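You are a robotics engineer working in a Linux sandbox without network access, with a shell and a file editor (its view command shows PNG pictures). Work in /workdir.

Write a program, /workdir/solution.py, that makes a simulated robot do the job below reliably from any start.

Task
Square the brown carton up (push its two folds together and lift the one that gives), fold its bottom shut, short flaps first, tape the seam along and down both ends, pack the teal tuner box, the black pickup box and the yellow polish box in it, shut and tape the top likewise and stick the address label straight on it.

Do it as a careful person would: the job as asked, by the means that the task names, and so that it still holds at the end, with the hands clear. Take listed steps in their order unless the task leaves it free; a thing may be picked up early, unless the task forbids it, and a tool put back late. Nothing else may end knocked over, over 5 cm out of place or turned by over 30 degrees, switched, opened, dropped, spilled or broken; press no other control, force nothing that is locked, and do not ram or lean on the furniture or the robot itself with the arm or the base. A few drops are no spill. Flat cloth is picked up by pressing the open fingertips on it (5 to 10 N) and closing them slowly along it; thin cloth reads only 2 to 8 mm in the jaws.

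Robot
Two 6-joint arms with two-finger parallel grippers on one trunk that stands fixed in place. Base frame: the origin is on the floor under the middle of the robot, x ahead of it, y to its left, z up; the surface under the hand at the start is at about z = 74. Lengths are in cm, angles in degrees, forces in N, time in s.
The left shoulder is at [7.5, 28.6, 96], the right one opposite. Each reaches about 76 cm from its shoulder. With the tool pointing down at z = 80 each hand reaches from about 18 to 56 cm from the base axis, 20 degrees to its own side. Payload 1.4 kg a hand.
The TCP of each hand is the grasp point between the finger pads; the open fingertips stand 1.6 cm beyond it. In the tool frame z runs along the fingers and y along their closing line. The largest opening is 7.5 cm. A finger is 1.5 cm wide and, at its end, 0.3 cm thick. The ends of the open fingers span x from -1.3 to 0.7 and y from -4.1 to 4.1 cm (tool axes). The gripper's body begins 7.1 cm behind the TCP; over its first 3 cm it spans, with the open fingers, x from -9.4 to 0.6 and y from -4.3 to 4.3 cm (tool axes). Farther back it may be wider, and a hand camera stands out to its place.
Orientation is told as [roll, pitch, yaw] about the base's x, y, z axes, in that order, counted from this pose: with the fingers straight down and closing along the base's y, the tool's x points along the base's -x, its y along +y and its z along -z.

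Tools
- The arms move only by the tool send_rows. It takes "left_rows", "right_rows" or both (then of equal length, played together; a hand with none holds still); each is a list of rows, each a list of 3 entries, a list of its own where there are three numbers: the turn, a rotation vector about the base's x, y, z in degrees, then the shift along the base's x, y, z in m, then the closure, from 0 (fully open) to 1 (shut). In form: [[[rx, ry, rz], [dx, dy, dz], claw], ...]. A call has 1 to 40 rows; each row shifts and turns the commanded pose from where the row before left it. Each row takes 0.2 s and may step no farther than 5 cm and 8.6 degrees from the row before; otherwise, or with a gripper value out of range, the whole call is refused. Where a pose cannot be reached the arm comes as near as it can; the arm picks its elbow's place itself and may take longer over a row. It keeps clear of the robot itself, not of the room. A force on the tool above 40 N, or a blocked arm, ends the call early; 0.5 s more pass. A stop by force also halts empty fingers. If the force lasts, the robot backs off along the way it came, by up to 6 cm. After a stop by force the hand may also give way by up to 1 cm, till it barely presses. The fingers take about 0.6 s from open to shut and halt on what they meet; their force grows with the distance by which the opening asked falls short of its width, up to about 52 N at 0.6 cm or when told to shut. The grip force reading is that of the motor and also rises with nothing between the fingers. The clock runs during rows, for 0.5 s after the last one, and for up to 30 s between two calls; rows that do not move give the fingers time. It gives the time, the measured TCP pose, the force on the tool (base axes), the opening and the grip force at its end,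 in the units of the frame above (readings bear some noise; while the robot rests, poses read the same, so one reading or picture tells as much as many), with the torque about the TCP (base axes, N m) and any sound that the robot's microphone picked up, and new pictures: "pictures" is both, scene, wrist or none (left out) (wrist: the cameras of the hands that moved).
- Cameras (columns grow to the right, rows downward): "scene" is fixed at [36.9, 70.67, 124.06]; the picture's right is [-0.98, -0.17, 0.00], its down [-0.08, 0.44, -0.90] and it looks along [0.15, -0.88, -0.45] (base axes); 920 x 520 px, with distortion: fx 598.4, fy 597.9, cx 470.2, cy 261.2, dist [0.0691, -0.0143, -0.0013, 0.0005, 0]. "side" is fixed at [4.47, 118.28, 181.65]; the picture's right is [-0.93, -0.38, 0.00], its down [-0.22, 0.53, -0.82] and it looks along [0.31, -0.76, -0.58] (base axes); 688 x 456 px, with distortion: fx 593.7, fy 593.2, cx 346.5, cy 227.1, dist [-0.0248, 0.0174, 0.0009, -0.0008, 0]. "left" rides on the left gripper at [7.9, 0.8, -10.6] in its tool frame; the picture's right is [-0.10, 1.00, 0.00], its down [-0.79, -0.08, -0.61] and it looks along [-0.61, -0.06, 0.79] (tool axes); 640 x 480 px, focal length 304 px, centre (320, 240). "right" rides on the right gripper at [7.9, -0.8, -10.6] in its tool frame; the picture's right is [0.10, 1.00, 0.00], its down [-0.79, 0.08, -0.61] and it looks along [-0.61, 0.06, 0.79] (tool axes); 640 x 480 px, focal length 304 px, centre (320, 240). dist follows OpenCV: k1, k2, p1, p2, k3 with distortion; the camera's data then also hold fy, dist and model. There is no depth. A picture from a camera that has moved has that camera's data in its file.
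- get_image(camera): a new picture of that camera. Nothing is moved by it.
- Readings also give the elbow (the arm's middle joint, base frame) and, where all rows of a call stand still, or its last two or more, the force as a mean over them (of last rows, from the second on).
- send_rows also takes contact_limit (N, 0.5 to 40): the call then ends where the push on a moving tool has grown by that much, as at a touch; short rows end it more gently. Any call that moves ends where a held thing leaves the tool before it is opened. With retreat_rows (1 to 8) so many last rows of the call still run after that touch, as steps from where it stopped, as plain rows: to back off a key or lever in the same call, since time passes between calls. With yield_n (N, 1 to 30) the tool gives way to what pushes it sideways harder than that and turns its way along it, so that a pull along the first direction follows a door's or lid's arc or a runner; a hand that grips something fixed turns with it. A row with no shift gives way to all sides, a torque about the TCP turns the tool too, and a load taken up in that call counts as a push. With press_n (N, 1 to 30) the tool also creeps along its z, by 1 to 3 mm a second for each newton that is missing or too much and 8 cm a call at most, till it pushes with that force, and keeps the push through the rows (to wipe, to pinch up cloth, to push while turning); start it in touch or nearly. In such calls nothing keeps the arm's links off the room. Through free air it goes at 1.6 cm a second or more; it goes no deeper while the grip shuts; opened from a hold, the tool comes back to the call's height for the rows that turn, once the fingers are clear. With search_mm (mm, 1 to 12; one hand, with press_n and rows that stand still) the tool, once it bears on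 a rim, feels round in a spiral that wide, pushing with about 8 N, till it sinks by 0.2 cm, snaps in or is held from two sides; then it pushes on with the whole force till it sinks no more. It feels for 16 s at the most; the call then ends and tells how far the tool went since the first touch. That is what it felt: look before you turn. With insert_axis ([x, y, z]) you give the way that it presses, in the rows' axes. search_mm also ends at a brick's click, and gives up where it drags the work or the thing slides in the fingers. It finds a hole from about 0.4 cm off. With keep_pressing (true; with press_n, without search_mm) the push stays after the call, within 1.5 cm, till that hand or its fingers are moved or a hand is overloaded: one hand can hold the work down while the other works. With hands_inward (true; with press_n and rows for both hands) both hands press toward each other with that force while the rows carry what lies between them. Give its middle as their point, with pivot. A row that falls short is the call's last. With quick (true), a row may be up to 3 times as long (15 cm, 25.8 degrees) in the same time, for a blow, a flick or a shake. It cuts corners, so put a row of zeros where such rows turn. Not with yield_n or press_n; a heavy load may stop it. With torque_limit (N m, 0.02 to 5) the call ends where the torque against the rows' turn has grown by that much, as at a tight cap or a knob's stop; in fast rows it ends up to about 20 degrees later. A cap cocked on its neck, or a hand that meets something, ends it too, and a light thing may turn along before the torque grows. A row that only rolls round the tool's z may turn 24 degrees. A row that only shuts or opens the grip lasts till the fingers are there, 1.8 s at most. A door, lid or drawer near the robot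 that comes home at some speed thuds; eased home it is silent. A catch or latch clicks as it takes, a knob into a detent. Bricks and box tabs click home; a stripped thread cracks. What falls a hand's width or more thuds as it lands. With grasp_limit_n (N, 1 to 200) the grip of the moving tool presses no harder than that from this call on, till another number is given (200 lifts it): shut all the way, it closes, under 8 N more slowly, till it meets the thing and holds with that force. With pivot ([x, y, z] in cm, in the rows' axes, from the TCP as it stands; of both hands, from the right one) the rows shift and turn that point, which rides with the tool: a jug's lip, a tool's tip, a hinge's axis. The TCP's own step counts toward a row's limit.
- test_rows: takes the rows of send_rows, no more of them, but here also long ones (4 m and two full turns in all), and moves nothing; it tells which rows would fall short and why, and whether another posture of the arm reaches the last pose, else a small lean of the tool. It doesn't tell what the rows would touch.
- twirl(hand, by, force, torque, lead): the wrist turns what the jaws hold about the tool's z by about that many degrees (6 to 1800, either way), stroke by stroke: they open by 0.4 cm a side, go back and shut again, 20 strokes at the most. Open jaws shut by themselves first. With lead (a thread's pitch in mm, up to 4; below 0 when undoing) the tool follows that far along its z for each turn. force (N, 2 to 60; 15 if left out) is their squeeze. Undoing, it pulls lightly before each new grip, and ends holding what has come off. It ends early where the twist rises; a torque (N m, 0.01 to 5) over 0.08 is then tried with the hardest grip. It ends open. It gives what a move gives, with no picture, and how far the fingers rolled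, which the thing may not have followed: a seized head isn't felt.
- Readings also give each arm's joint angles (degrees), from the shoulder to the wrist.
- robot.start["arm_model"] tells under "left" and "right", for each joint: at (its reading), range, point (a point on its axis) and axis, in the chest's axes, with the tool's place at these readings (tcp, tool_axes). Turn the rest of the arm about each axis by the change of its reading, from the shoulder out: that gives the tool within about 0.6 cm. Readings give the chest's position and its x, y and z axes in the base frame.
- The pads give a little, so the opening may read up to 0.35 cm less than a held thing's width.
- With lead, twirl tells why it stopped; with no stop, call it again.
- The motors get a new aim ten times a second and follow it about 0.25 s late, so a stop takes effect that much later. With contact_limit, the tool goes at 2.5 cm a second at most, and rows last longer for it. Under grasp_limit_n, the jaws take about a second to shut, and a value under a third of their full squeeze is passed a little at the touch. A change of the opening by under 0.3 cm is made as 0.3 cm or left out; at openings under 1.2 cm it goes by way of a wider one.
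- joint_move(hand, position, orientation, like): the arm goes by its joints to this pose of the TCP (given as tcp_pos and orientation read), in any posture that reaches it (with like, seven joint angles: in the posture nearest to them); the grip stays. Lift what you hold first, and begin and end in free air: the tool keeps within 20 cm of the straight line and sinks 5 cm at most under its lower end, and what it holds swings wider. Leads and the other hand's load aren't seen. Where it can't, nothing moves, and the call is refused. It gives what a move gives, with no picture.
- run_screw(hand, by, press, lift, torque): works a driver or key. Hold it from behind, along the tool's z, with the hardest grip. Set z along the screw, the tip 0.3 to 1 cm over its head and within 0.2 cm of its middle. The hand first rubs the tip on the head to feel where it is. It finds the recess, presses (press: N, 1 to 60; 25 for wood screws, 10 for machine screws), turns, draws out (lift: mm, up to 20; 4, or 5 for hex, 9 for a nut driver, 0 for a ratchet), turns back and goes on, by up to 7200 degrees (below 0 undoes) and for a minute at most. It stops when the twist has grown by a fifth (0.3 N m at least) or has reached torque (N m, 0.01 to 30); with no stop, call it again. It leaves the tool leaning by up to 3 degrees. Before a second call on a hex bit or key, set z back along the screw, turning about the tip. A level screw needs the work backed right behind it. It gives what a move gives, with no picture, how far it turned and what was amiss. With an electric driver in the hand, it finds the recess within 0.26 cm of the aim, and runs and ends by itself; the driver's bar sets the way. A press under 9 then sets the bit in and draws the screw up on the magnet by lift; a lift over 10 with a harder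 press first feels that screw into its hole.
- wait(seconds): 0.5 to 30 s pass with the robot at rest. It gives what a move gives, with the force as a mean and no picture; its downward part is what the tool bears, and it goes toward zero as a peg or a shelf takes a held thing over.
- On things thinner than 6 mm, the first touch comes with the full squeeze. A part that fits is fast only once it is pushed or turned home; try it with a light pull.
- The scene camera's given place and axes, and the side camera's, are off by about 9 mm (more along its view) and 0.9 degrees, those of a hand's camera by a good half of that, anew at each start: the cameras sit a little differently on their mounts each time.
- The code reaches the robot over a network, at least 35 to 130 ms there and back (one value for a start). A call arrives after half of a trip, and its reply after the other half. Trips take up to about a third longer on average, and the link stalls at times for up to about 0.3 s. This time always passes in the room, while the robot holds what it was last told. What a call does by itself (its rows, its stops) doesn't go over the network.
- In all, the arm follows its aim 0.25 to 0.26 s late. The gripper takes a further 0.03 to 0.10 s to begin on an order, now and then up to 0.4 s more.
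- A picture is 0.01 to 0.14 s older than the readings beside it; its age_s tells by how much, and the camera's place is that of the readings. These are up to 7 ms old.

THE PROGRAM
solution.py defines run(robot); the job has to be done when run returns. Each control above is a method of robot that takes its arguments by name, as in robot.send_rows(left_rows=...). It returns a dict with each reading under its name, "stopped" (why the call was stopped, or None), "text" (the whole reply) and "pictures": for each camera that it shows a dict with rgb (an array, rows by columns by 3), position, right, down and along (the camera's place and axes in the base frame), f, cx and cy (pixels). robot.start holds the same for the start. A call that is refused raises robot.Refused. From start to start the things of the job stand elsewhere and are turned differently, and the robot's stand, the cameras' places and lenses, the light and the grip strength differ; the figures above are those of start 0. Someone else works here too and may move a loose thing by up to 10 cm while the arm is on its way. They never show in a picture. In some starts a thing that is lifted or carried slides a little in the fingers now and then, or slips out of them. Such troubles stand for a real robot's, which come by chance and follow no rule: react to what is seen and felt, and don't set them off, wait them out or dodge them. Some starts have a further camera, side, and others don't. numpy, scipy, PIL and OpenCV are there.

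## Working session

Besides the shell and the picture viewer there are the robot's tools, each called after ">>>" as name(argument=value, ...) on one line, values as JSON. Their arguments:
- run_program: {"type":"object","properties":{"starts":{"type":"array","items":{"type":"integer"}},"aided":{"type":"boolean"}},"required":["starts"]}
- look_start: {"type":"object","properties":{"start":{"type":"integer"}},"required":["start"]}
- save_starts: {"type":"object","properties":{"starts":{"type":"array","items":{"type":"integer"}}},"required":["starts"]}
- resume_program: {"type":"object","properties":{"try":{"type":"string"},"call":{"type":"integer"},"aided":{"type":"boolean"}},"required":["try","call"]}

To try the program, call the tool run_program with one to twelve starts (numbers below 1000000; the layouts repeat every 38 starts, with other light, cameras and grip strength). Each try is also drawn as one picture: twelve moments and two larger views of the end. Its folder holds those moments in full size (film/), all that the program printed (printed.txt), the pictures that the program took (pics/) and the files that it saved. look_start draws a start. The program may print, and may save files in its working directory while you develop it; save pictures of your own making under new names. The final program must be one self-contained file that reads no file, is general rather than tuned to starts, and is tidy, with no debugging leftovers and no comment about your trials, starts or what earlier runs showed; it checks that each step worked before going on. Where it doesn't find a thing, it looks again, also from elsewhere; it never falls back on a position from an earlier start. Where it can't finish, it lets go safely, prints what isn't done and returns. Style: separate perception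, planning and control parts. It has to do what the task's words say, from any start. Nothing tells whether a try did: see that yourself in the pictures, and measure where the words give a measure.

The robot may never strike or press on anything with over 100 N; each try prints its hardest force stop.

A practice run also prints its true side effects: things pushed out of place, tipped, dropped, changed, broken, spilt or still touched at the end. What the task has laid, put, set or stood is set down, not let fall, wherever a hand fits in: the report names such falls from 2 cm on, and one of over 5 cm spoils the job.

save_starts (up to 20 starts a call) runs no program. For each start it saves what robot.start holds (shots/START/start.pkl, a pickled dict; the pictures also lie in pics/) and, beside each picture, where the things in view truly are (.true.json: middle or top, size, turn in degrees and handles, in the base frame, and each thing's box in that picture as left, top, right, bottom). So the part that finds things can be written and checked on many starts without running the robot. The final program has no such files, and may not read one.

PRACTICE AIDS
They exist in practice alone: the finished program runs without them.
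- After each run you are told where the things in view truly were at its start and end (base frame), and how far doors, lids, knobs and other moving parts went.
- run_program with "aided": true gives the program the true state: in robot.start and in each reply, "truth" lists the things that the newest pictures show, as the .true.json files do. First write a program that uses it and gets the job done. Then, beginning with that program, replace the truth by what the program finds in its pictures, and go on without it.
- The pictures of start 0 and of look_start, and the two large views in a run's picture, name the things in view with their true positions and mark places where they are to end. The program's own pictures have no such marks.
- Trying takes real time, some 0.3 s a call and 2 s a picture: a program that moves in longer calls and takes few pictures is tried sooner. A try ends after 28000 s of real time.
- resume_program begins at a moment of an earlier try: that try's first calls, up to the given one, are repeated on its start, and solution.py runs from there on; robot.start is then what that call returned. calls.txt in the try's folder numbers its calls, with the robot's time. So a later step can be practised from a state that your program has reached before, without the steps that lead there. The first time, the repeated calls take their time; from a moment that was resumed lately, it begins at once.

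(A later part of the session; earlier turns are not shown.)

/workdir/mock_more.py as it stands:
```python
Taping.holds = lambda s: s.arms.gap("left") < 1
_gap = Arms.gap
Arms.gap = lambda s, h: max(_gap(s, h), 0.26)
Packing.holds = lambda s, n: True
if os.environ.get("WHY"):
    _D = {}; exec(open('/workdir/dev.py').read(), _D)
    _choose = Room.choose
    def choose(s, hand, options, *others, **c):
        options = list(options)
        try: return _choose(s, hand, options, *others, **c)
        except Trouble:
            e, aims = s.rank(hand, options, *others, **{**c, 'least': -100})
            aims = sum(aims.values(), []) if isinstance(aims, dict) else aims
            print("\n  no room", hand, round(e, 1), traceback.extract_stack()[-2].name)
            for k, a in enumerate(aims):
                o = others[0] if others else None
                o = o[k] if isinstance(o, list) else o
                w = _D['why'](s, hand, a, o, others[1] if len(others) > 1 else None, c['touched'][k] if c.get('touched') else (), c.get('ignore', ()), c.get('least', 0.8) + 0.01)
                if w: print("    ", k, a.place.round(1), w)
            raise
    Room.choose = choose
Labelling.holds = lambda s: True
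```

```bash
cd /workdir && cat dev.py m.sh cv.sh && cat exp/e41.py exp/all.py && cat src/x_dev.py
```

```text
# offline helpers
import json, pickle, glob, os, sys
for _f in ('a_kin','b_body','c_calib','c_view','d_things','e_fit','e_things','f_plan','f2_asquare','f2_flaps','f2_gun','f2_clamp','f2_boxes','g_ctl','g_eyes'): exec(open(f'/workdir/src/{_f}.py').read())
np.set_printoptions(precision=2, suppress=True, linewidth=200)
def load(path):
    d=json.load(open(path[:-4]+'.json')); d['rgb']=cv2.imread(path)[:,:,::-1].copy(); return d
def campose(d):
    M=np.array([d['right'],d['down'],d['along']],float).T
    return Pose(d['position'],Rotation.from_matrix(M).as_matrix())
def proj(d,pts,P=None):
    P=P or campose(d); c=P.inv()(np.asarray(pts,float))
    return np.stack([d['f']*c[...,0]/c[...,2]+d['cx'],d['f']*c[...,1]/c[...,2]+d['cy']],-1)
def truth(i):
    th={}
    for f in glob.glob(f'/workdir/shots/{i}/pics/*.true.json'):
        for t in json.load(open(f))['things']: th[t['name']]=t
    return th
def draw(im,uv,col=(255,0,0),closed=True):
    cv2.polylines(im,[np.round(np.asarray(uv)*16).astype(np.int32)],closed,col,1,cv2.LINE_AA,4)
def save(im,name='/workdir/pics/m.png'): cv2.imwrite(name,im[:,:,::-1])
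def grid(ims,cols,w=None):
    if w: ims=[cv2.resize(i,(w,int(i.shape[0]*w/i.shape[1])),interpolation=cv2.INTER_AREA) for i in ims]
    h=max(i.shape[0] for i in ims); ww=max(i.shape[1] for i in ims); rows=(len(ims)+cols-1)//cols
    M=np.zeros((rows*h,cols*ww,3),np.uint8)
    for k,i in enumerate(ims): M[(k//cols)*h:(k//cols)*h+i.shape[0],(k%cols)*ww:(k%cols)*ww+i.shape[1]]=i
    return M
CAL35 = {"left": [1.13, 0.67, -0.4, -1.34, -0.39, 0.25, -0.31, -0.08, -0.2, 0.37, 0.11, 0.01, -0.06, -0.95], "right": [-0.48, 0.64, 0.02, 1.0, 1.12, -4.56, 0.05, 0.21, 0.12, 0.08, 0.16, -0.14, -0.4, -1.23]}
def replies(run):
    f=open(f'/workdir/runs/{run}/replies.pkl','rb'); out=[]
    while True:
        try: out.append(pickle.load(f))
        except EOFError: return out
def projd(d,pts):
    c=campose(d).inv()(np.asarray(pts,float))
    return cv2.projectPoints(c,np.zeros(3),np.zeros(3),np.array([[d['f'],0,d['cx']],[0,d.get('fy',d['f']),d['cy']],[0,0,1]]),np.array(d.get('dist',[0]*5),float))[0][:,0]
def why(room, hand, aim, other=None, load=None, touched=(), ignore=(), lim=2):
    if joint_margin(hand, aim.pose) < -50: return 'far'
    p = aim.posture(hand, load); pts, rad = p.outline[:, :3], p.outline[:, 3]
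    g = {f'{n}'[:6]+str(k): (b.distances(pts) - rad) for n, bs in list(room.blocks.items()) + [('t',touched)] if n not in ignore for k, b in enumerate(bs)}
    g = {n: (round(float(d.min()), 1), int(d.argmin())) for n, d in g.items() if d.min() < lim}
    if joint_margin(hand, aim.pose)<5*lim: g['q']=p.q.round().astype(int).tolist()
    if ball_gap(p.front, p.upper_arm) - 1.5<lim: g['own']=round(ball_gap(p.front, p.upper_arm) - 1.5, 1)
    if other and ball_gap(p.bulk, other.bulk)<lim: g['other']=round(ball_gap(p.bulk, other.bulk), 1)
    return g
def true_carton(T):
    c = T["brown carton"]; w = [t for n, t in T.items() if n.endswith("wall")]
    w = T.get("brown carton left wall") or w[0]
    ey = -unit(w["axis"]); ang = 180 - w["now"] if "back" in w["name"] else w["now"]
    ex = turn(Z, c["yaw"]) @ X; ex = unit(ex - ey * (ex @ ey)); ez = np.cross(ex, ey); a = math.radians(ang)
    return Pose(np.array(c["centre"]) + ez * (0.17 + 8 * math.sin(a)) + ex * 8 * math.cos(a), np.column_stack([ex, -ez, ey]))
def tool_of(r, h): return ArmModel(h, CAL35[h]).tool(np.delete(np.array(r[h + "_joint angles"], float), 2))
STARTS69=(1,3,8,12,14,21,23,28,29,33,34,37)
def survey(run):
    data,T=pickle.load(open(f'/workdir/runs/{run}/survey.pkl','rb')); fs=sorted(glob.glob(f'/workdir/runs/{run}/pics/*.png'))
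    fs=[f for f in fs if not os.path.basename(f).startswith('000') and f.endswith(('left.png','right.png'))][:len(data)]
    return [View(h,dict(rgb=cv2.imread(f)[:,:,::-1],f=ff,cx=c[0]+.5,cy=c[1]+.5),q,7.5,ArmModel(h),(),31) for (h,q,ff,c),f in zip(data,fs)],T

def calibrated(s,run='069'):
    V,T=survey(f'{run}_start{s}'); e,poses,pts=pickle.load(open(f'/workdir/runs/{run}_start{s}/cal.pkl','rb'))
    for v,(p,R) in zip(V,poses): v.pose=Pose(p,R); v.mask(ArmModel(v.hand,e[v.hand]))
    return V,T,{h:ArmModel(h,e[h]) for h in e},pts

def overlay(v,shape,pose,zoom=None,size=400,screens=()):
    r,sp=shape.shown(v,pose,screens); P=v.project(pose(shape.rims[r])); ok=v.sees(pose(shape.rims[r]))
    Q=P[ok] if ok.sum()>3 else P; c=np.clip((Q.min(0)+Q.max(0))/2,0,(640,480)); half=min(320,(Q.max(0)-Q.min(0)).max()/2+12); k=size/2/half
    im=np.where(v.free[...,None]>0,v.rgb,v.rgb//2+np.uint8([0,0,90]))
    im=cv2.warpAffine(im,np.array([[k,0,size/2-k*c[0]],[0,k,size/2-k*c[1]]]),(size,size),flags=cv2.INTER_CUBIC)
    for p in (P-c)*k+size/2: cv2.circle(im,tuple(np.rint(np.clip(p,-999,9999)*4).astype(int).tolist()),4,(0,255,0),-1,cv2.LINE_AA,2)
    return im

def ortho(V,P,xr,yr,res=0.1,stat=np.nanmedian):
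    xs,ys=np.meshgrid(np.arange(*xr,res),np.arange(yr[1],yr[0],-res)); G=P(np.stack([xs,ys,xs*0],-1)); st=[]
    for v in V:
        uv=v.project(G).astype(np.float32); ok=cv2.remap(v.free,uv[...,0],uv[...,1],0)>0; im=cv2.remap(v.rgb,uv[...,0],uv[...,1],1).astype(np.float32); im[~ok]=np.nan; st.append(im)
    import warnings; warnings.simplefilter('ignore')
    return np.nan_to_num(stat(st,0)).astype(np.uint8)
def gridl(im,xr,yr,res,step=2):
    for x in range(int(np.ceil(xr[0]/step))*step,int(xr[1]),step):
        u=int((x-xr[0])/res); im[:6,u]=255; cv2.putText(im,str(x),(u-6,18),0,.35,(255,255,255))
    for y in range(int(np.ceil(yr[0]/step))*step,int(yr[1]),step):
        u=int((yr[1]-y)/res)-1; im[u,:6]=255; cv2.putText(im,str(y),(8,u+3),0,.35,(255,255,255))
    return im
def layout(i):
    """true poses of a layout; table and leaflet from a survey where there is one"""
    T=truth(i)
    for run in sorted(glob.glob(f'/workdir/runs/*_start{i}/survey.pkl')): T={**pickle.load(open(run,'rb'))[1],**T}
    worlds=[pickle.load(open(p,'rb')) for p in sorted(glob.glob(f'/workdir/runs/*_start{i}/world.pkl'))[:1]]
    for F,t in worlds: T={**t,**T}
    f=lambda n,z,dy=0: Pose((*T[n]['centre'][:2],TABLE_Z+z),turn(Z,T[n]['yaw']+dy)) if n in T else None
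    W={CARTON:f('brown carton',0),GUN:f('red tape gun',2.9),LABEL:f('address label',7.5,90),**{n:f(n,BOXES[n][2]/2) for n in BOXES}}
    p=f'/workdir/runs/069_start{i}/found.pkl'
    for F in [pickle.load(open(p,'rb'))] if os.path.exists(p) else [w[0] for w in worlds]: W['leaflet']=Pose(*F['leaflet']); W['table']=F['table']
    if 'table' not in W: W['table']=(W[LABEL].p[0]-37.5,W[LABEL].p[1]-14)
    return W

def filled(i):
    W=layout(i); e=W['table']
    if W[CARTON] is None: W[CARTON]=Pose((e[0]+14,e[1]+57,TABLE_Z),turn(Z,-90))
    if W[GUN] is None: W[GUN]=Pose((e[0]+20,e[1]+77,TABLE_Z+2.9),turn(Z,2))
    return W

def room_of(W):
    room=Room()
    for n in THINGS: room.put(n,W[n])
    e=W.get('table',(W[GUN].p[0]-20,W[GUN].p[1]-77)); room.bound(Block(Pose((e[0]+50,e[1]+100,54)),(100,200,40)),W.get('leaflet',Pose((e[0]+41,e[1]+49,74))),W[GUN]); return room
FULL=[i for i in range(38) if all(layout(i)[n] is not None for n in THINGS)]
def state(run, step):
    G={}; exec(open('/workdir/src/x_dev.py').read().split('def _data')[0].replace('open("log.txt", "w")','None'), globals())
    return unplain(pickle.load(open(f'/workdir/runs/{run}/{step}.pkl','rb')))
def tools(run, step, n):
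    M=state(run,step)['arms']['models']; r=[x for x in replies(run) if x[0]==n][0][1]
    return {h:M[h].tool(np.delete(np.array(r[h+'_joint angles'],float),2)) for h in SIDE}, r

def shots(run):
    f=open(f'/workdir/runs/{run}/shots.pkl','rb'); out=[]
    files=[p for p in sorted(glob.glob(f'/workdir/runs/{run}/pics/*.png')) if p.endswith(('left.png','right.png')) and not os.path.basename(p).startswith('000')]
    while True:
        try: out.append(pickle.load(f))
        except EOFError: return list(zip(out[::-1], files[::-1]))[::-1]
def view_of(d, p):
    return View(d['hand'], dict(rgb=cv2.imread(p)[:,:,::-1], f=d['f'], cx=d['centre'][0]+.5, cy=d['centre'][1]+.5), d['readings'], d['gap'], ArmModel(d['hand'], d['errors']), d['balls'])

def true_gun(g, guess, off):
    from scipy.optimize import least_squares
    c=np.array(g['centre'])+off; h=np.array(g['handles'][0])+off
    def res(w):
        R=from_rotvec(w)@guess.R
        return np.r_[(c+R@vec(-8.7,-1.7,0)-h)/0.05, (math.degrees(math.acos(R[2,2]))-g['tilt'])/0.5, wrap(Pose(R=R).yaw-g['yaw'])*math.hypot(R[0,0],R[1,0])/0.5, w/50]
    s=least_squares(res,np.zeros(3)); return Pose(c,from_rotvec(s.x)@guess.R), s.cost
#!/bin/bash
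# mock on two cores: m.sh [layouts...]
cd /workdir; export OMP_NUM_THREADS=1
if [ $# = 0 ]; then A=h0; B=h1; else A=""; B=""; k=0; for i in "$@"; do if [ $((k%2)) = 0 ]; then A="$A $i"; else B="$B $i"; fi; k=$((k+1)); done; fi
M=a python3 mock.py $A > /tmp/a.txt 2>&1 &
if [ -n "$B" ]; then M=b python3 mock.py $B > /tmp/b.txt 2>&1; else : > /tmp/b.txt; fi; wait
cat /tmp/a.txt /tmp/b.txt | grep -v "^trouble in\|^all done" | sed 's/all done//; s/trouble in \([a-z_0-9]*\) .*/\1/' | tr -d '"' | sed -z 's/\n    robot time/ t/g' | cut -c1-260
#!/bin/bash
# cv.sh RUN START FROMSTEP [TOSTEP]: compact log
f=/workdir/runs/$1_start$2/log.txt
awk -v a="== $3 " -v b="== $4 " 'index($0,a)==1{p=1} index($0,b)==1&&b!="==  "{if(p)exit} p' $f | grep -v "agree \[" | { if [ -z "$ALL" ]; then grep -v "^#"; else cat; fi; } | cut -c1-${W:-170}
ALL = "look_round square_up stand_up fold tape turn_over pack fold2 tape2 label tidy_up"
DETAIL = False
def hooks(spy, job):
    watch(Squaring, "spread", lambda s, r: (log("   spread", r), spy.state()))
    watch_fn("plan_clamp", lambda r, t, *a: log("   clamp", *[np.round(10 * unit(a[3].push) @ a[3].pose.R) for a in r[0].values()], "->", r[1].pose.p[:2], round(r[1].pose.yaw), "cpu", t))
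    watch_fn("plan_shift", lambda r, t, room, c, places: log("   shift", r[0], c.pose.p[:2], round(c.pose.yaw), "->", r[2].pose.p[:2], round(r[2].pose.yaw), "tool z", r[1]["about"][0].pose.R[:, 2], "cpu", t))
    watch_fn("plan_standing_up", lambda r, t, room, c, goal: log("   rear", r[0], c.pose.p[:2], round(c.pose.yaw + 180), "->", r[2].pose.p[:2], round(r[2].pose.yaw), "tool z", r[1]["about"][0].pose.R[:, 2], "cpu", t))
    watch_fn("plan_swing", lambda r, t, *a: log("   swing", r[1](ROLL)[:2], round(r[1].yaw), "cpu", t))
    watch_fn("plan_work_place", lambda r, t, *a: log("   bench", r.p[:2], round(r.yaw), "cpu", t))
    for name in ("span", "far_flap", "near_flap", "hold_down"):
        watch(Folding, name, lambda s, r, *a, name=name: (log("   after", name, *[s.arms.miss(h) for h in SIDE]), spy.state()))
    watch(Taping, "stroke", lambda s, r, aims, **k: (log("   stroke miss", s.eyes.carton.pose.R.T @ s.arms.miss("left"), "R", s.eyes.carton.pose.R.T @ s.arms.miss("right"), "felt", s.eyes.carton.pose.R.T @ s.arms.felt("left")), spy.state() if DETAIL else 0))
    watch(Packing, "put_in", lambda s, r, name, aims: name in spy.truth and log("   in carton", name, s.eyes.carton.pose.inv()(spy.truth[name]["centre"] + spy.offset), spy.truth[name].get("tilt")))
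    def label(s, r, *a):
        spy.get_image(camera="scene"); t = spy.truth.get("address label"); K = s.eyes.carton.pose
        if t: log("   label", K.inv()(t["centre"] + spy.offset), wrap(t["yaw"] + 90 - K.yaw, 180), t.get("tilt"))
    for name in ("peel", "lay", "press"): watch(Labelling, name, label)
def run(robot):
    spy, job = rig(robot); hooks(spy, job); play(spy, job, ALL)


# ---- development helpers (not part of the final program)
import resource, time, pickle, os, sys, traceback
np.set_printoptions(precision=1, suppress=True, linewidth=200)
_LOG = open("log.txt", "w")
def log(*a):
    print(*[round(float(x), 2) if isinstance(x, (float, np.floating)) else x for x in a], file=_LOG, flush=True)
_KINDS = {c.__name__: c for c in (Pose, Block, Drum, Aim, ArmModel, Carton)}
def plain(o):
    if type(o).__name__ in _KINDS: return {"__k": type(o).__name__, **{k: plain(v) for k, v in vars(o).items()}}
    if isinstance(o, dict): return {k: plain(v) for k, v in o.items()}
    if isinstance(o, (list, tuple)): return type(o)(plain(v) for v in o)
    return o
def unplain(o):
    if isinstance(o, dict) and "__k" in o:
        r = object.__new__(_KINDS[o["__k"]]); vars(r).update({k: unplain(v) for k, v in o.items() if k != "__k"}); return r
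    if isinstance(o, dict): return {k: unplain(v) for k, v in o.items()}
    if isinstance(o, (list, tuple)): return type(o)(unplain(v) for v in o)
    return o
def _data(o): return {k: plain(v) for k, v in vars(o).items() if k not in ("robot", "room", "arms", "eyes", "reply", "random", "views", "things") and not isinstance(v, Skill) and not callable(v) or isinstance(v, Pose)}
def _parts(job): return dict(job=job, arms=job.arms, room=job.room, eyes=job.eyes, **{k: v for k, v in vars(job).items() if isinstance(v, Skill)})
class Spy:
    def __init__(s, robot):
        s.robot, s.start, s.Refused, s.n, s.truth, s.arms, s.wall, s.offset = robot, robot.start, robot.Refused, 0, {}, None, None, np.zeros(3)
        s.take(robot.start); s.dump = open("replies.pkl", "wb"); s.shots = open("shots.pkl", "wb"); s.pics = 0
    def take(s, r):
        for t in r.get("truth", []) or []:
            s.truth[t["name"]] = dict(t, n=s.n)
            if t["name"].endswith("wall"): s.axis = np.array(t["axis"]); s.wall = round(180 - t["now"], 1) if "back" in t["name"] else t["now"]
    def get_image(s, **k):
        r = s.robot.get_image(**k); s.n += 1; s.take(r); return r
    def wait(s, **k):
        s.n += 1; return s.robot.wait(**k)
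    def send_rows(s, **k):
        r = s.robot.send_rows(**k); s.n += 1; s.take(r)
        pickle.dump((s.n, {a: b for a, b in r.items() if a != "pictures"}, dict(s.truth)), s.dump); s.dump.flush()
        line = f"#{s.n} t{r['t']:.0f}"
        for h in SIDE:
            if h + "_rows" in k:
                P = s.arms.models[h].tool(np.delete(np.array(r[h + "_joint angles"], float), 2))
                line += f" {h[0]} {P(FINGERTIP)} F{np.linalg.norm(r[h + '_force']):.0f} g{r[h + '_finger_gap']}"
        extra = [l[:160] for l in r["text"].split("\n") if l and not l.startswith(("t:", "left_", "right_", "chest", "left joints", "right joints", "truth", "stops so far"))]
        log(line, "w", s.wall, r["stopped"] or "", *extra)
        return r
    def carton(s):
        c = s.truth["brown carton"]; ey = -unit(s.axis); ex = turn(Z, c["yaw"]) @ X; ex = unit(ex - ey * (ex @ ey)); ez = np.cross(ex, ey)
        w = math.radians(s.wall)
        return Pose(np.array(c["centre"]) + s.offset + ez * (0.17 + 8 * math.sin(w)) + ex * 8 * math.cos(w), np.column_stack([ex, -ez, ey]))
    def state(s, cam="scene"):
        if cam: s.get_image(camera=cam)
        T = s.truth
        if "brown carton" not in T or s.wall is None: return
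        K = s.carton(); now = lambda end: [round(T.get(f"brown carton {w} {end} flap", {}).get("now", -99)) for w in ("left", "right", "front", "back")]
        log("   TRUE", K.p, round(K.yaw % 180, 1), "up", round(math.degrees(math.acos(np.clip(K.R[2, 2], -1, 1)))), "wall", s.wall, "B", now("bottom"), "T", now("top"))
def watch(cls, name, after=None, before=None):
    f = getattr(cls, name)
    def g(self, *a, **k):
        if before: before(self, *a, **k)
        r = f(self, *a, **k)
        if after: after(self, r, *a, **k)
        return r
    setattr(cls, name, g)
def watch_fn(name, after):
    f = globals()[name]
    def g(*a, **k):
        t = time.process_time(); r = f(*a, **k); after(r, time.process_time() - t, *a, **k); return r
    globals()[name] = g
TRUE_NAMES = {CARTON: ("brown carton", 0, 360), GUN: ("red tape gun", 0, 360), LABEL: ("address label", 90, 360), **{n: (n, 0, 180) for n in BOXES}}
def rig(robot, resume=None):
    spy = Spy(robot); job = Job(spy); spy.arms = job.arms
    if resume:
        state = pickle.load(open("/workdir/runs/" + resume + ".pkl", "rb")); spy.n, spy.offset = state["n"], state["offset"]; spy.truth = {**state["truth"], **spy.truth}
        for k, o in _parts(job).items(): vars(o).update(unplain(state.get(k, {})))
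    def shot(arms, v, *a, **k):
        pickle.dump(dict(n=spy.n, hand=v.hand, readings=v.readings, gap=v.gap, balls=v.balls, f=v.f, centre=v.centre, errors=arms.models[v.hand].errors,
                         jpg=cv2.imencode(".png", v.rgb)[1] if spy.n < 0 else None, truth=dict(spy.truth), offset=spy.offset), spy.shots); spy.shots.flush()
    watch(Arms, "look", shot)
    def noted(eyes, r, name, pose):
        tn, dy, per = TRUE_NAMES[name]; t = spy.truth.get(tn)
        if t: log("   note", name, pose.p[:2], round(pose.yaw), "err", (pose.p - t["centre"] - spy.offset)[:2], round(wrap(pose.yaw - t["yaw"] - dy, per), 1))
    watch(Eyes, "note", noted)
    watch(Eyes, "slip", lambda eyes, r, v: log("   slip", r.p, round(r.gap(Pose())[1], 1), "roller", (TAPING_GRASP @ r @ TAPING_GRASP.inv())(ROLLER) - ROLLER))
    watch(Eyes, "label", lambda eyes, r: log("   label seen", r and (eyes.carton.pose.inv()(r.p), round(wrap(r.yaw - eyes.carton.pose.yaw, 180), 1))))
    def surveyed(eyes, r):
        d = [eyes.places[n].p - spy.truth[t[0]]["centre"] for n, t in TRUE_NAMES.items() if t[0] in spy.truth]
        if d: spy.offset = np.median(d, axis=0) * (1, 1, 0)
        log("   offset", spy.offset, "table", eyes.table.corners()[0, :2], [np.round(m.errors[:6], 1) for m in eyes.arms.models.values()])
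    watch(Eyes, "survey", surveyed)
    watch_fn("find_leaflet", lambda r, t, views, table: pickle.dump((dict(leaflet=(r.p, r.R), table=table.corners()[0, :2]), spy.truth), open("world.pkl", "wb")))
    def fitted(r, t, forms, guess, views, *a):
        K = r[1].pose; log("   SEEN", K.p, round(K.yaw % 180, 1), "shear", r[1].shear, r[2].astype(int).ravel(), "agree", r[3], "views", len(views), "cpu", t); spy.state(None)
    watch_fn("fit_carton", fitted)
    def mishap(job):
        e = sys.exc_info()[1]; log("!  MISHAP", e, [f"{f.name}:{f.lineno}" for f in traceback.extract_tb(e.__traceback__)[1:]]); spy.state()
    watch(Job, "let_go", before=mishap)
    watch(Eyes, "tape", lambda eyes, r, *a: (log("   TAPE", np.max(CONTRASTS, axis=0).round(2).tolist(), "views", len(CONTRASTS)), CONTRASTS.clear()))
    CONTRASTS = []; watch_fn("tape_contrasts", lambda r, t, *a: CONTRASTS.append(r))
    watch(Fit, "agreement", lambda fit, r, pose: spy.n > 45 and len(fit.shape.spots) and log("   agree", np.round(np.array(r) * 100)))
    return spy, job
TRIES = 3
def play(spy, job, steps):
    for step in steps.split():
        pickle.dump(dict({k: _data(o) for k, o in _parts(job).items()}, n=spy.n, offset=spy.offset, truth=spy.truth), open(f"{step}.pkl", "wb"))
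        log("==", step, "from call", spy.n, "cpu", round(time.process_time()), "MB", resource.getrusage(0).ru_maxrss // 1024)
        try: job.do(getattr(job, step.rstrip("2")), TRIES)
        except Trouble as e:
            log("!! TROUBLE", e, [f"{f.name}:{f.lineno}" for f in traceback.extract_tb(e.__traceback__)[1:]]); print("trouble in", step, e); spy.state(); return False
        except Exception:
            log(traceback.format_exc()); raise
    pickle.dump(dict({k: _data(o) for k, o in _parts(job).items()}, n=spy.n, offset=spy.offset, truth=spy.truth), open("end.pkl", "wb"))
    log("== end from call", spy.n, "cpu", round(time.process_time())); print("all done"); return True
```

```bash
cd /workdir && cp -r src bak/src096 && grep -h "after span" runs/09[56]_start*/log.txt | cut -c1-70 | tail -32 | awk '{printf "%s | ", $0; if (NR%2==0) print ""}' | sed 's/   after span//g'; cat mock.py | head -80
```

```text
 [ 0.1  0.1 -0.2] [ 0.3 -0.1 -0. ] |  [ 0.1 -0.1 -0.1] [-0.1 -0.1  0.1] | 
 [-0.   0.  -0.2] [-0.1 -0.1  0. ] |  [ 0.1 -0.1 -0.1] [-0.   0.2  0. ] | 
 [ 0.2  0.1 -0.1] [-0.3  0.2 -0.1] |  [ 0.   0.1 -0. ] [-0.1  0.   0.1] | 
 [ 0.2  0.1 -0.3] [-0.1  0.  -0.1] |  [ 0.   0.2 -0.3] [0.  0.1 0.1] | 
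 [-0.  -0.1 -0.1] [ 0.1  0.1 -0. ] |  [-0.   0.2 -0.2] [-0.1 -0.2  0.1] | 
 [ 0.   0.1 -0.2] [-0.2 -0.2  0.1] |  [ 0.1  0.1 -0.3] [-0.2  0.  -0. ] | 
 [ 0.2  0.  -0.2] [-0.  -0.2  0.1] |  [ 0.1  0.  -0.2] [ 0.  -0.1  0.1] | 
 [ 0.2  0.1 -0.2] [ 0.2 -0.2 -0. ] |  [ 0.   0.1 -0. ] [-0.1 -0.1  0.2] | 
 [ 0.1  0.1 -0.3] [-0.   0.2  0.2] |  [ 0.   0.2 -0.2] [ 0.2 -0.1  0.4] | 
 [ 0.4 -0.  -0.2] [-0.  -0.1 -0.1] |  [-0.1  0.1 -0.2] [-0.  -0.2  0.1] | 
 [-0.1  0.1 -0.3] [-0.   0.1 -0.1] |  [ 0.1  0.1 -0.3] [-0.  -0.  -0.1] | 
 [ 0.3 -0.1  0.1] [ 0.1 -0.1  0.1] |  [ 0.2  0.1 -0.1] [-0.1 -0.2  0.2] | 
 [ 0.2 -0.2 -0.1] [-0.3 -0.3  0.1] |  [ 0.1  0.1 -0.2] [-0.1  0.1  0. ] | 
 [ 0.1 -0.  -0.1] [ 0.   0.1 -0.1] |  [-0.1  0.  -0.2] [ 0.2 -0.1  0.1] | 
 [ 0.   0.  -0.4] [ 0.1  0.  -0. ] |  [-0.1  0.1 -0.1] [ 0.1  0.  -0. ] | 
 [-0.  -0.  -0.2] [ 0.1 -0.2  0.1] |  [-0.   0.  -0.2] [0.1 0.1 0.3] | 
#!/usr/bin/env python3
# dry run of solution.py without physics or pictures: mock.py LAYOUT...   (eyes return what is expected)
import sys, os, pickle, numpy as np, time, glob, json
D = {}; exec(open('/workdir/dev.py').read(), D)
work = f'/tmp/mock{os.environ.get("M", "")}'; os.makedirs(work, exist_ok=True); os.chdir(work)
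for lay in (D['FULL'] if sys.argv[1] == 'all' else D['FULL'][int(sys.argv[1][1])::2] if sys.argv[1][0] == 'h' else map(int, sys.argv[1:])):
    G = {'__name__': 'solution'}; exec(compile(open('/workdir/solution.py').read(), 'solution.py', 'exec'), G)
    Pose, from_rpy, to_rpy, from_rotvec, inverse, Block = (G[k] for k in 'Pose from_rpy to_rpy from_rotvec inverse Block'.split())
    r = pickle.load(open(f'/workdir/shots/{lay}/start.pkl', 'rb')); W = {k: Pose(v.p, v.R) if hasattr(v, 'R') else v for k, v in D['filled'](lay).items()}
    class Robot:
        class Refused(Exception): pass
        def __init__(s):
            s.r = dict(r, truth=[], stopped=None, text='', pictures={}); s.start = dict(s.r); s.width = {'left': 0, 'right': 0}
            s.P = {h: Pose(r[h + '_tcp_pos'], from_rpy(r[h + '_orientation'])) for h in ('left', 'right')}
        def send_rows(s, **k):
            for h in s.P:
                rows = k.get(h + '_rows')
                if not rows: continue
                assert 1 <= len(rows) <= 40
                for w, d, c in rows:
                    assert np.linalg.norm(w) <= 8.6 and np.linalg.norm(d) <= 0.05 and 0 <= c <= 1
                    s.P[h] = Pose(s.P[h].p + 100 * np.array(d), from_rotvec(w) @ s.P[h].R)
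                n = len(rows)
                s.r.update({h + '_tcp_pos': list(s.P[h].p), h + '_orientation': list(to_rpy(s.P[h].R)), h + '_joint angles': list(np.insert(inverse(h, s.P[h]), 2, 0)), h + '_finger_gap': round(7.5 * (1 - c), 2)})
            s.r['t'] += 0.2 * n + 0.6
            return dict(s.r)
        def get_image(s, camera): return dict(s.r, pictures={camera: dict(rgb=np.zeros((480, 640, 3), np.uint8), f=304, cx=320, cy=240)})
        def wait(s, **k): return dict(s.r)
    SHEAR = [int(os.environ['SHEAR'])] if 'SHEAR' in os.environ else []
    e = W.get('table', (W['tape gun'].p[0] - 20, W['tape gun'].p[1] - 77))
    G.update(match_features=lambda v: None, calibrate=lambda v, m: {h: G['ArmModel'](h) for h in G['SIDE']}, find_table=lambda v: Block(Pose((e[0] + 50, e[1] + 100, 54)), (100, 200, 40)),
             find_leaflet=lambda v, t: W.get('leaflet', Pose((e[0] + 41, e[1] + 49, 74))), find=lambda th, *a: W[[n for n, t in G['THINGS'].items() if t is th][0]],
             tape_contrasts=lambda *a: np.ones(15), fit_carton=lambda forms, guess, *a: (guess, forms[0][0](guess, shear=SHEAR.pop() if SHEAR and len(forms) == 2 else 0), np.array([np.broadcast_to(x, 2) for x in forms[0][2]], float), 1))
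    G['Eyes'].slip = lambda s, v: G['Pose'](); G['Eyes'].label = lambda s: [s.look_at(h, s.carton.pose(0, 0, 5.3), 28, drop=65) for h in G['SIDE']] and s.carton.pose
    G['Eyes'].locate = lambda s, name, views: s.places[name]
    G['Arms'].pose = lambda s, h: s.aim[h].pose if h in getattr(s, 'aim', {}) else s.models[h].tool(s.readings(h))
    G['Squaring'].spread = lambda s: 36.4; G['Carrying'].spread = lambda s: 22.3
    exec(open('/workdir/mock_more.py').read(), G)
    t = time.time(); R = Robot(); print(lay, end=' '); G['run'](R); print('    robot time', round(R.r['t'] - r['t']), 'cpu', round(time.time() - t), [l for l in open('log.txt') if l.startswith('!!')], flush=True)
    os.rename('log.txt', f'log{lay}.txt')
```

```bash
cd /workdir && cat src/g_eyes.py
```

```text
# ---------------------------------------------------------------- control: looking

SURVEY = ((34, -30, 100, -10, -5, 40), (36, -28, 104, -30, 15, 70), (48, -12, 98, 10, -25, 60), (28, -6, 90, -30, -15, 80),
          (42, -4, 96, 0, -45, 15), (44, -26, 98, 0, -35, -10), (34, -12, 104, 0, -18, 0), (32, -2, 96, 10, -20, -55),
          (34, 0, 108, 20, 10, -65), (36, -24, 90, 30, 15, -90), (32, -28, 106, 20, 0, -90), (42, -22, 106, 10, -20, -40))
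UNSEEN = [Block(Pose((60, 0, TABLE_Z + 4)), (200, 200, 10)), Block(Pose((50, -62, 100)), (200, 40, 200)),
          Block(Pose((50, 0, TABLE_Z), turn(Y, 24)) @ Pose((10, 0, 14)), (20, 200, 30))]
SIGHT = unit(vec(0, -0.3, 1))


def sight_options(hand, mount, target, distance, heading, drop, gap, here):
    """Ways to get a target into the free part of the hand's picture, seen about along a heading and from a height angle."""
    upright = tool_axes(SIGHT, X).T
    for swing, more, roll, back in itertools.product((0, -20, 20, -40, 40, -60, 60), (0, 12, -12, 25), range(-90, 91, 30), (0, 5)):
        way = turn(Z, heading + swing) @ turn(Y, drop + more) @ X
        axes = tool_axes(way, turn(Z, heading + swing) @ Y) @ turn(Z, roll) @ upright
        pose = Pose(target - way * (distance + back), axes) @ mount.inv()
        yield abs(swing) / 50 + abs(more) / 25 + back / 10 + here.gap(pose)[1] / 200, [Aim(pose, gap=gap)]


class Eyes:
    """Takes pictures with the hands' cameras and keeps track of where the things are."""

    def __init__(self, arms):
        self.arms, self.room = arms, arms.room
        self.places, self.views = {}, []
        self.table = self.carton = self.frame = self.flaps = None

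    def survey(self):
        """Looks over the table from many sides, learns the arms' errors from the pictures and finds the things."""
        arms, views = self.arms, []
        self.room.blocks["surroundings"] = UNSEEN
        for hand in SIDE:
            arms.rest(hand)
        for hand in SIDE:
            for spot in SURVEY:
                arms.travel(hand, mirrored(hand, *spot, FULL_GAP))
                views.append(arms.look(hand, slack=31))
            arms.rest(hand)
        arms.recalibrate(calibrate(views, match_features(views)))
        self.table = find_table(views)
        for name, thing in THINGS.items():
            self.note(name, find(thing, views, self.table, self.screens(name)) or self.seek(name))
        self.room.bound(self.table, find_leaflet(views, self.table), self.places[GUN])

    def note(self, name, pose):
        self.places[name] = pose
        self.room.put(name, pose)
        return pose

    def tip(self, name):
        """Notes that a box lies on its next face."""
        thing = self.room.things[name] = self.room.tipped(name)
        self.note(name, self.places[name].shifted(Z * (thing.height - self.places[name].p[2])))

    def forget(self, name):
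        self.places.pop(name, None)
        self.room.blocks.pop(name, None)

    def screens(self, *shown):
        return self.room.obstacles(("table", "surroundings", *shown))

    def look_at(self, hand, target, distance, heading=None, drop=52):
        """A view of a place; unless a heading is given, from the hand's own side."""
        arms = self.arms
        heading = Pose(R=tool_axes(Z, target - arm_base(hand))).yaw if heading is None else heading
        options = sight_options(hand, arms.models[hand].mount, target, distance, heading, drop, arms.opening[hand], arms.pose(hand))
        aims = self.room.choose(hand, sorted(options, key=lambda option: option[0]), arms.posture(OTHER[hand]), arms.load[hand], least=2.0, enough=2.6)
        arms.travel(hand, aims[0])
        return arms.look(hand)

    def seek(self, name):
        """Looks over the whole table for a thing, with whichever hands are free to."""
        views = []
        hands = sorted(SIDE, key=lambda hand: (hand == "left") != (name == GUN))
        for hand in (hand for hand in hands if self.arms.aim[hand].push @ Z > -1):
            for x, y in ((35, 32), (55, 28), (45, 5), (30, 12)):
                try:
                    views.append(self.look_at(hand, vec(x, SIDE[hand] * y, TABLE_Z), 34))
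                except Trouble:
                    continue
            self.arms.rest(hand)
            for thing in [self.room.things[name]] + ([self.room.tipped(name)] if name in BOXES else []) if views else ():
                pose = find(thing, views, self.table, self.screens(name), self.places.get(name))
                if pose:
                    self.room.things[name] = thing
                    return pose
        raise Trouble(f"the {name} is not to be seen")

    def locate(self, name, views):
        """Where a thing lies now: near where it was, as some views show, or else wherever further looks find it."""
        thing, last = self.room.things[name], self.places[name]
        fit = Fit(thing.shape, views, self.screens(name))
        pose = fit.search(last, 1, 5)
        if fit.soundness(pose) > 1.2 * SOUND_FIT:
            return self.note(name, pose)
        hand = views[0].hand
        wider = [self.look_at(hand, last.p, 32, heading) for heading in (None, 60 * SIDE[hand])]
        return self.note(name, find(thing, views + wider, self.table, self.screens(name), last) or self.seek(name))

    def stays(self, name, *hands):
        """Whether a thing still lies where it was, as the hands see it from where they are."""
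        last, before = self.places[name], [self.arms.aim[hand] for hand in hands]
        shift, spin = last.gap(self.locate(name, [self.arms.look(hand) for hand in hands]))
        if shift > 0.9 or spin > 4:
            return False
        self.note(name, last)
        for hand, aim in zip(hands, before):
            if aim is not self.arms.aim[hand]:
                self.arms.travel(hand, aim)
        return True

    def refresh(self, name, hand):
        """Looks at a thing that a hand has just let go of."""
        self.locate(name, [self.arms.look(hand)])

    def slip(self, before):
        """How the tape gun has moved in the left hand since a view of it."""
        return gun_slip(before, self.arms.look("left"), self.arms.models["left"].mount, TAPING_GRASP)

    def inspect(self, forms, guess, hands=tuple(SIDE)):
        """Looks at the opened carton, which has one of some forms and is about on a level frame."""
        middle, views = forms[0][0](guess).pose.p, []
        for distance, heading, reach, swing in ((36, 50, 3, 10), (42, 10, 12, 40)):
            views += [self.look_at(hand, middle, distance, -SIDE[hand] * heading) for hand in hands]
            frame, carton, flaps, agreement = fit_carton(forms, guess, views, self.screens(CARTON), reach, swing)
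            if agreement > SOUND_CARTON:
                self.frame, self.flaps, self.views = frame, flaps, views
                return self.expect(carton, flap_height(flaps[1].min()))
        raise Trouble("the carton is not as it should be")

    def expect(self, carton, above=OPEN_HEIGHT):
        self.places.pop(CARTON, None)
        self.carton, self.room.blocks[CARTON] = carton, [carton.hull(above)]
        return carton

    def tube(self, middle):
        """The opened carton, which lies about over a level frame."""
        self.expect(lying(middle))
        self.frame = middle
        return self.inspect(LYING_FORMS, middle)

    def standing(self, *states, hands=tuple(SIDE)):
        """The carton, which stands about where it was expected, with its flaps about in one of some states."""
        below, highest = self.carton.below, min(np.hstack(state).min() for state in states)
        self.expect(self.carton, flap_height(highest))
        return self.inspect([form for state in states for form in standing_forms(below, state)], self.carton.ground, hands)

    def tape(self, known):
        """For each place on the tape's track, whether there is tape on it, as is known of some."""
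        carton = self.standing(SHUT, HALF_SHUT)
        taped = known | (np.max([tape_contrasts(carton, view) for view in self.views], axis=0) > TAPE_CONTRAST)
        for hand, swing, drop in (("right", 20, 45), ("left", -130, 45), ("right", -5, 25), ("left", -155, 25)):
            if not (taped[:8] if hand == "right" else taped[-8:]).all():
                with contextlib.suppress(Trouble):
                    view = self.look_at(hand, carton.pose(9 * SIDE[hand], 0, 3), 26, carton.pose.yaw + swing, drop)
                    taped |= tape_contrasts(carton, view) > TAPE_CONTRAST
        return taped

    def label(self):
        """Where the label lies on the shut carton, or None."""
        lid = self.carton.pose @ Pose(Z * SHUT_HEIGHT)
        views = []
        for hand in SIDE:
            views.append(self.look_at(hand, lid.p, 28, drop=65))
            fit = Fit(label_shape(), views)
            pose = fit.search(lid, 6, 20)
            if min(fit.agreement(pose)) > SOUND_LABEL:
                return pose
            self.arms.rest(hand)
        return None
```

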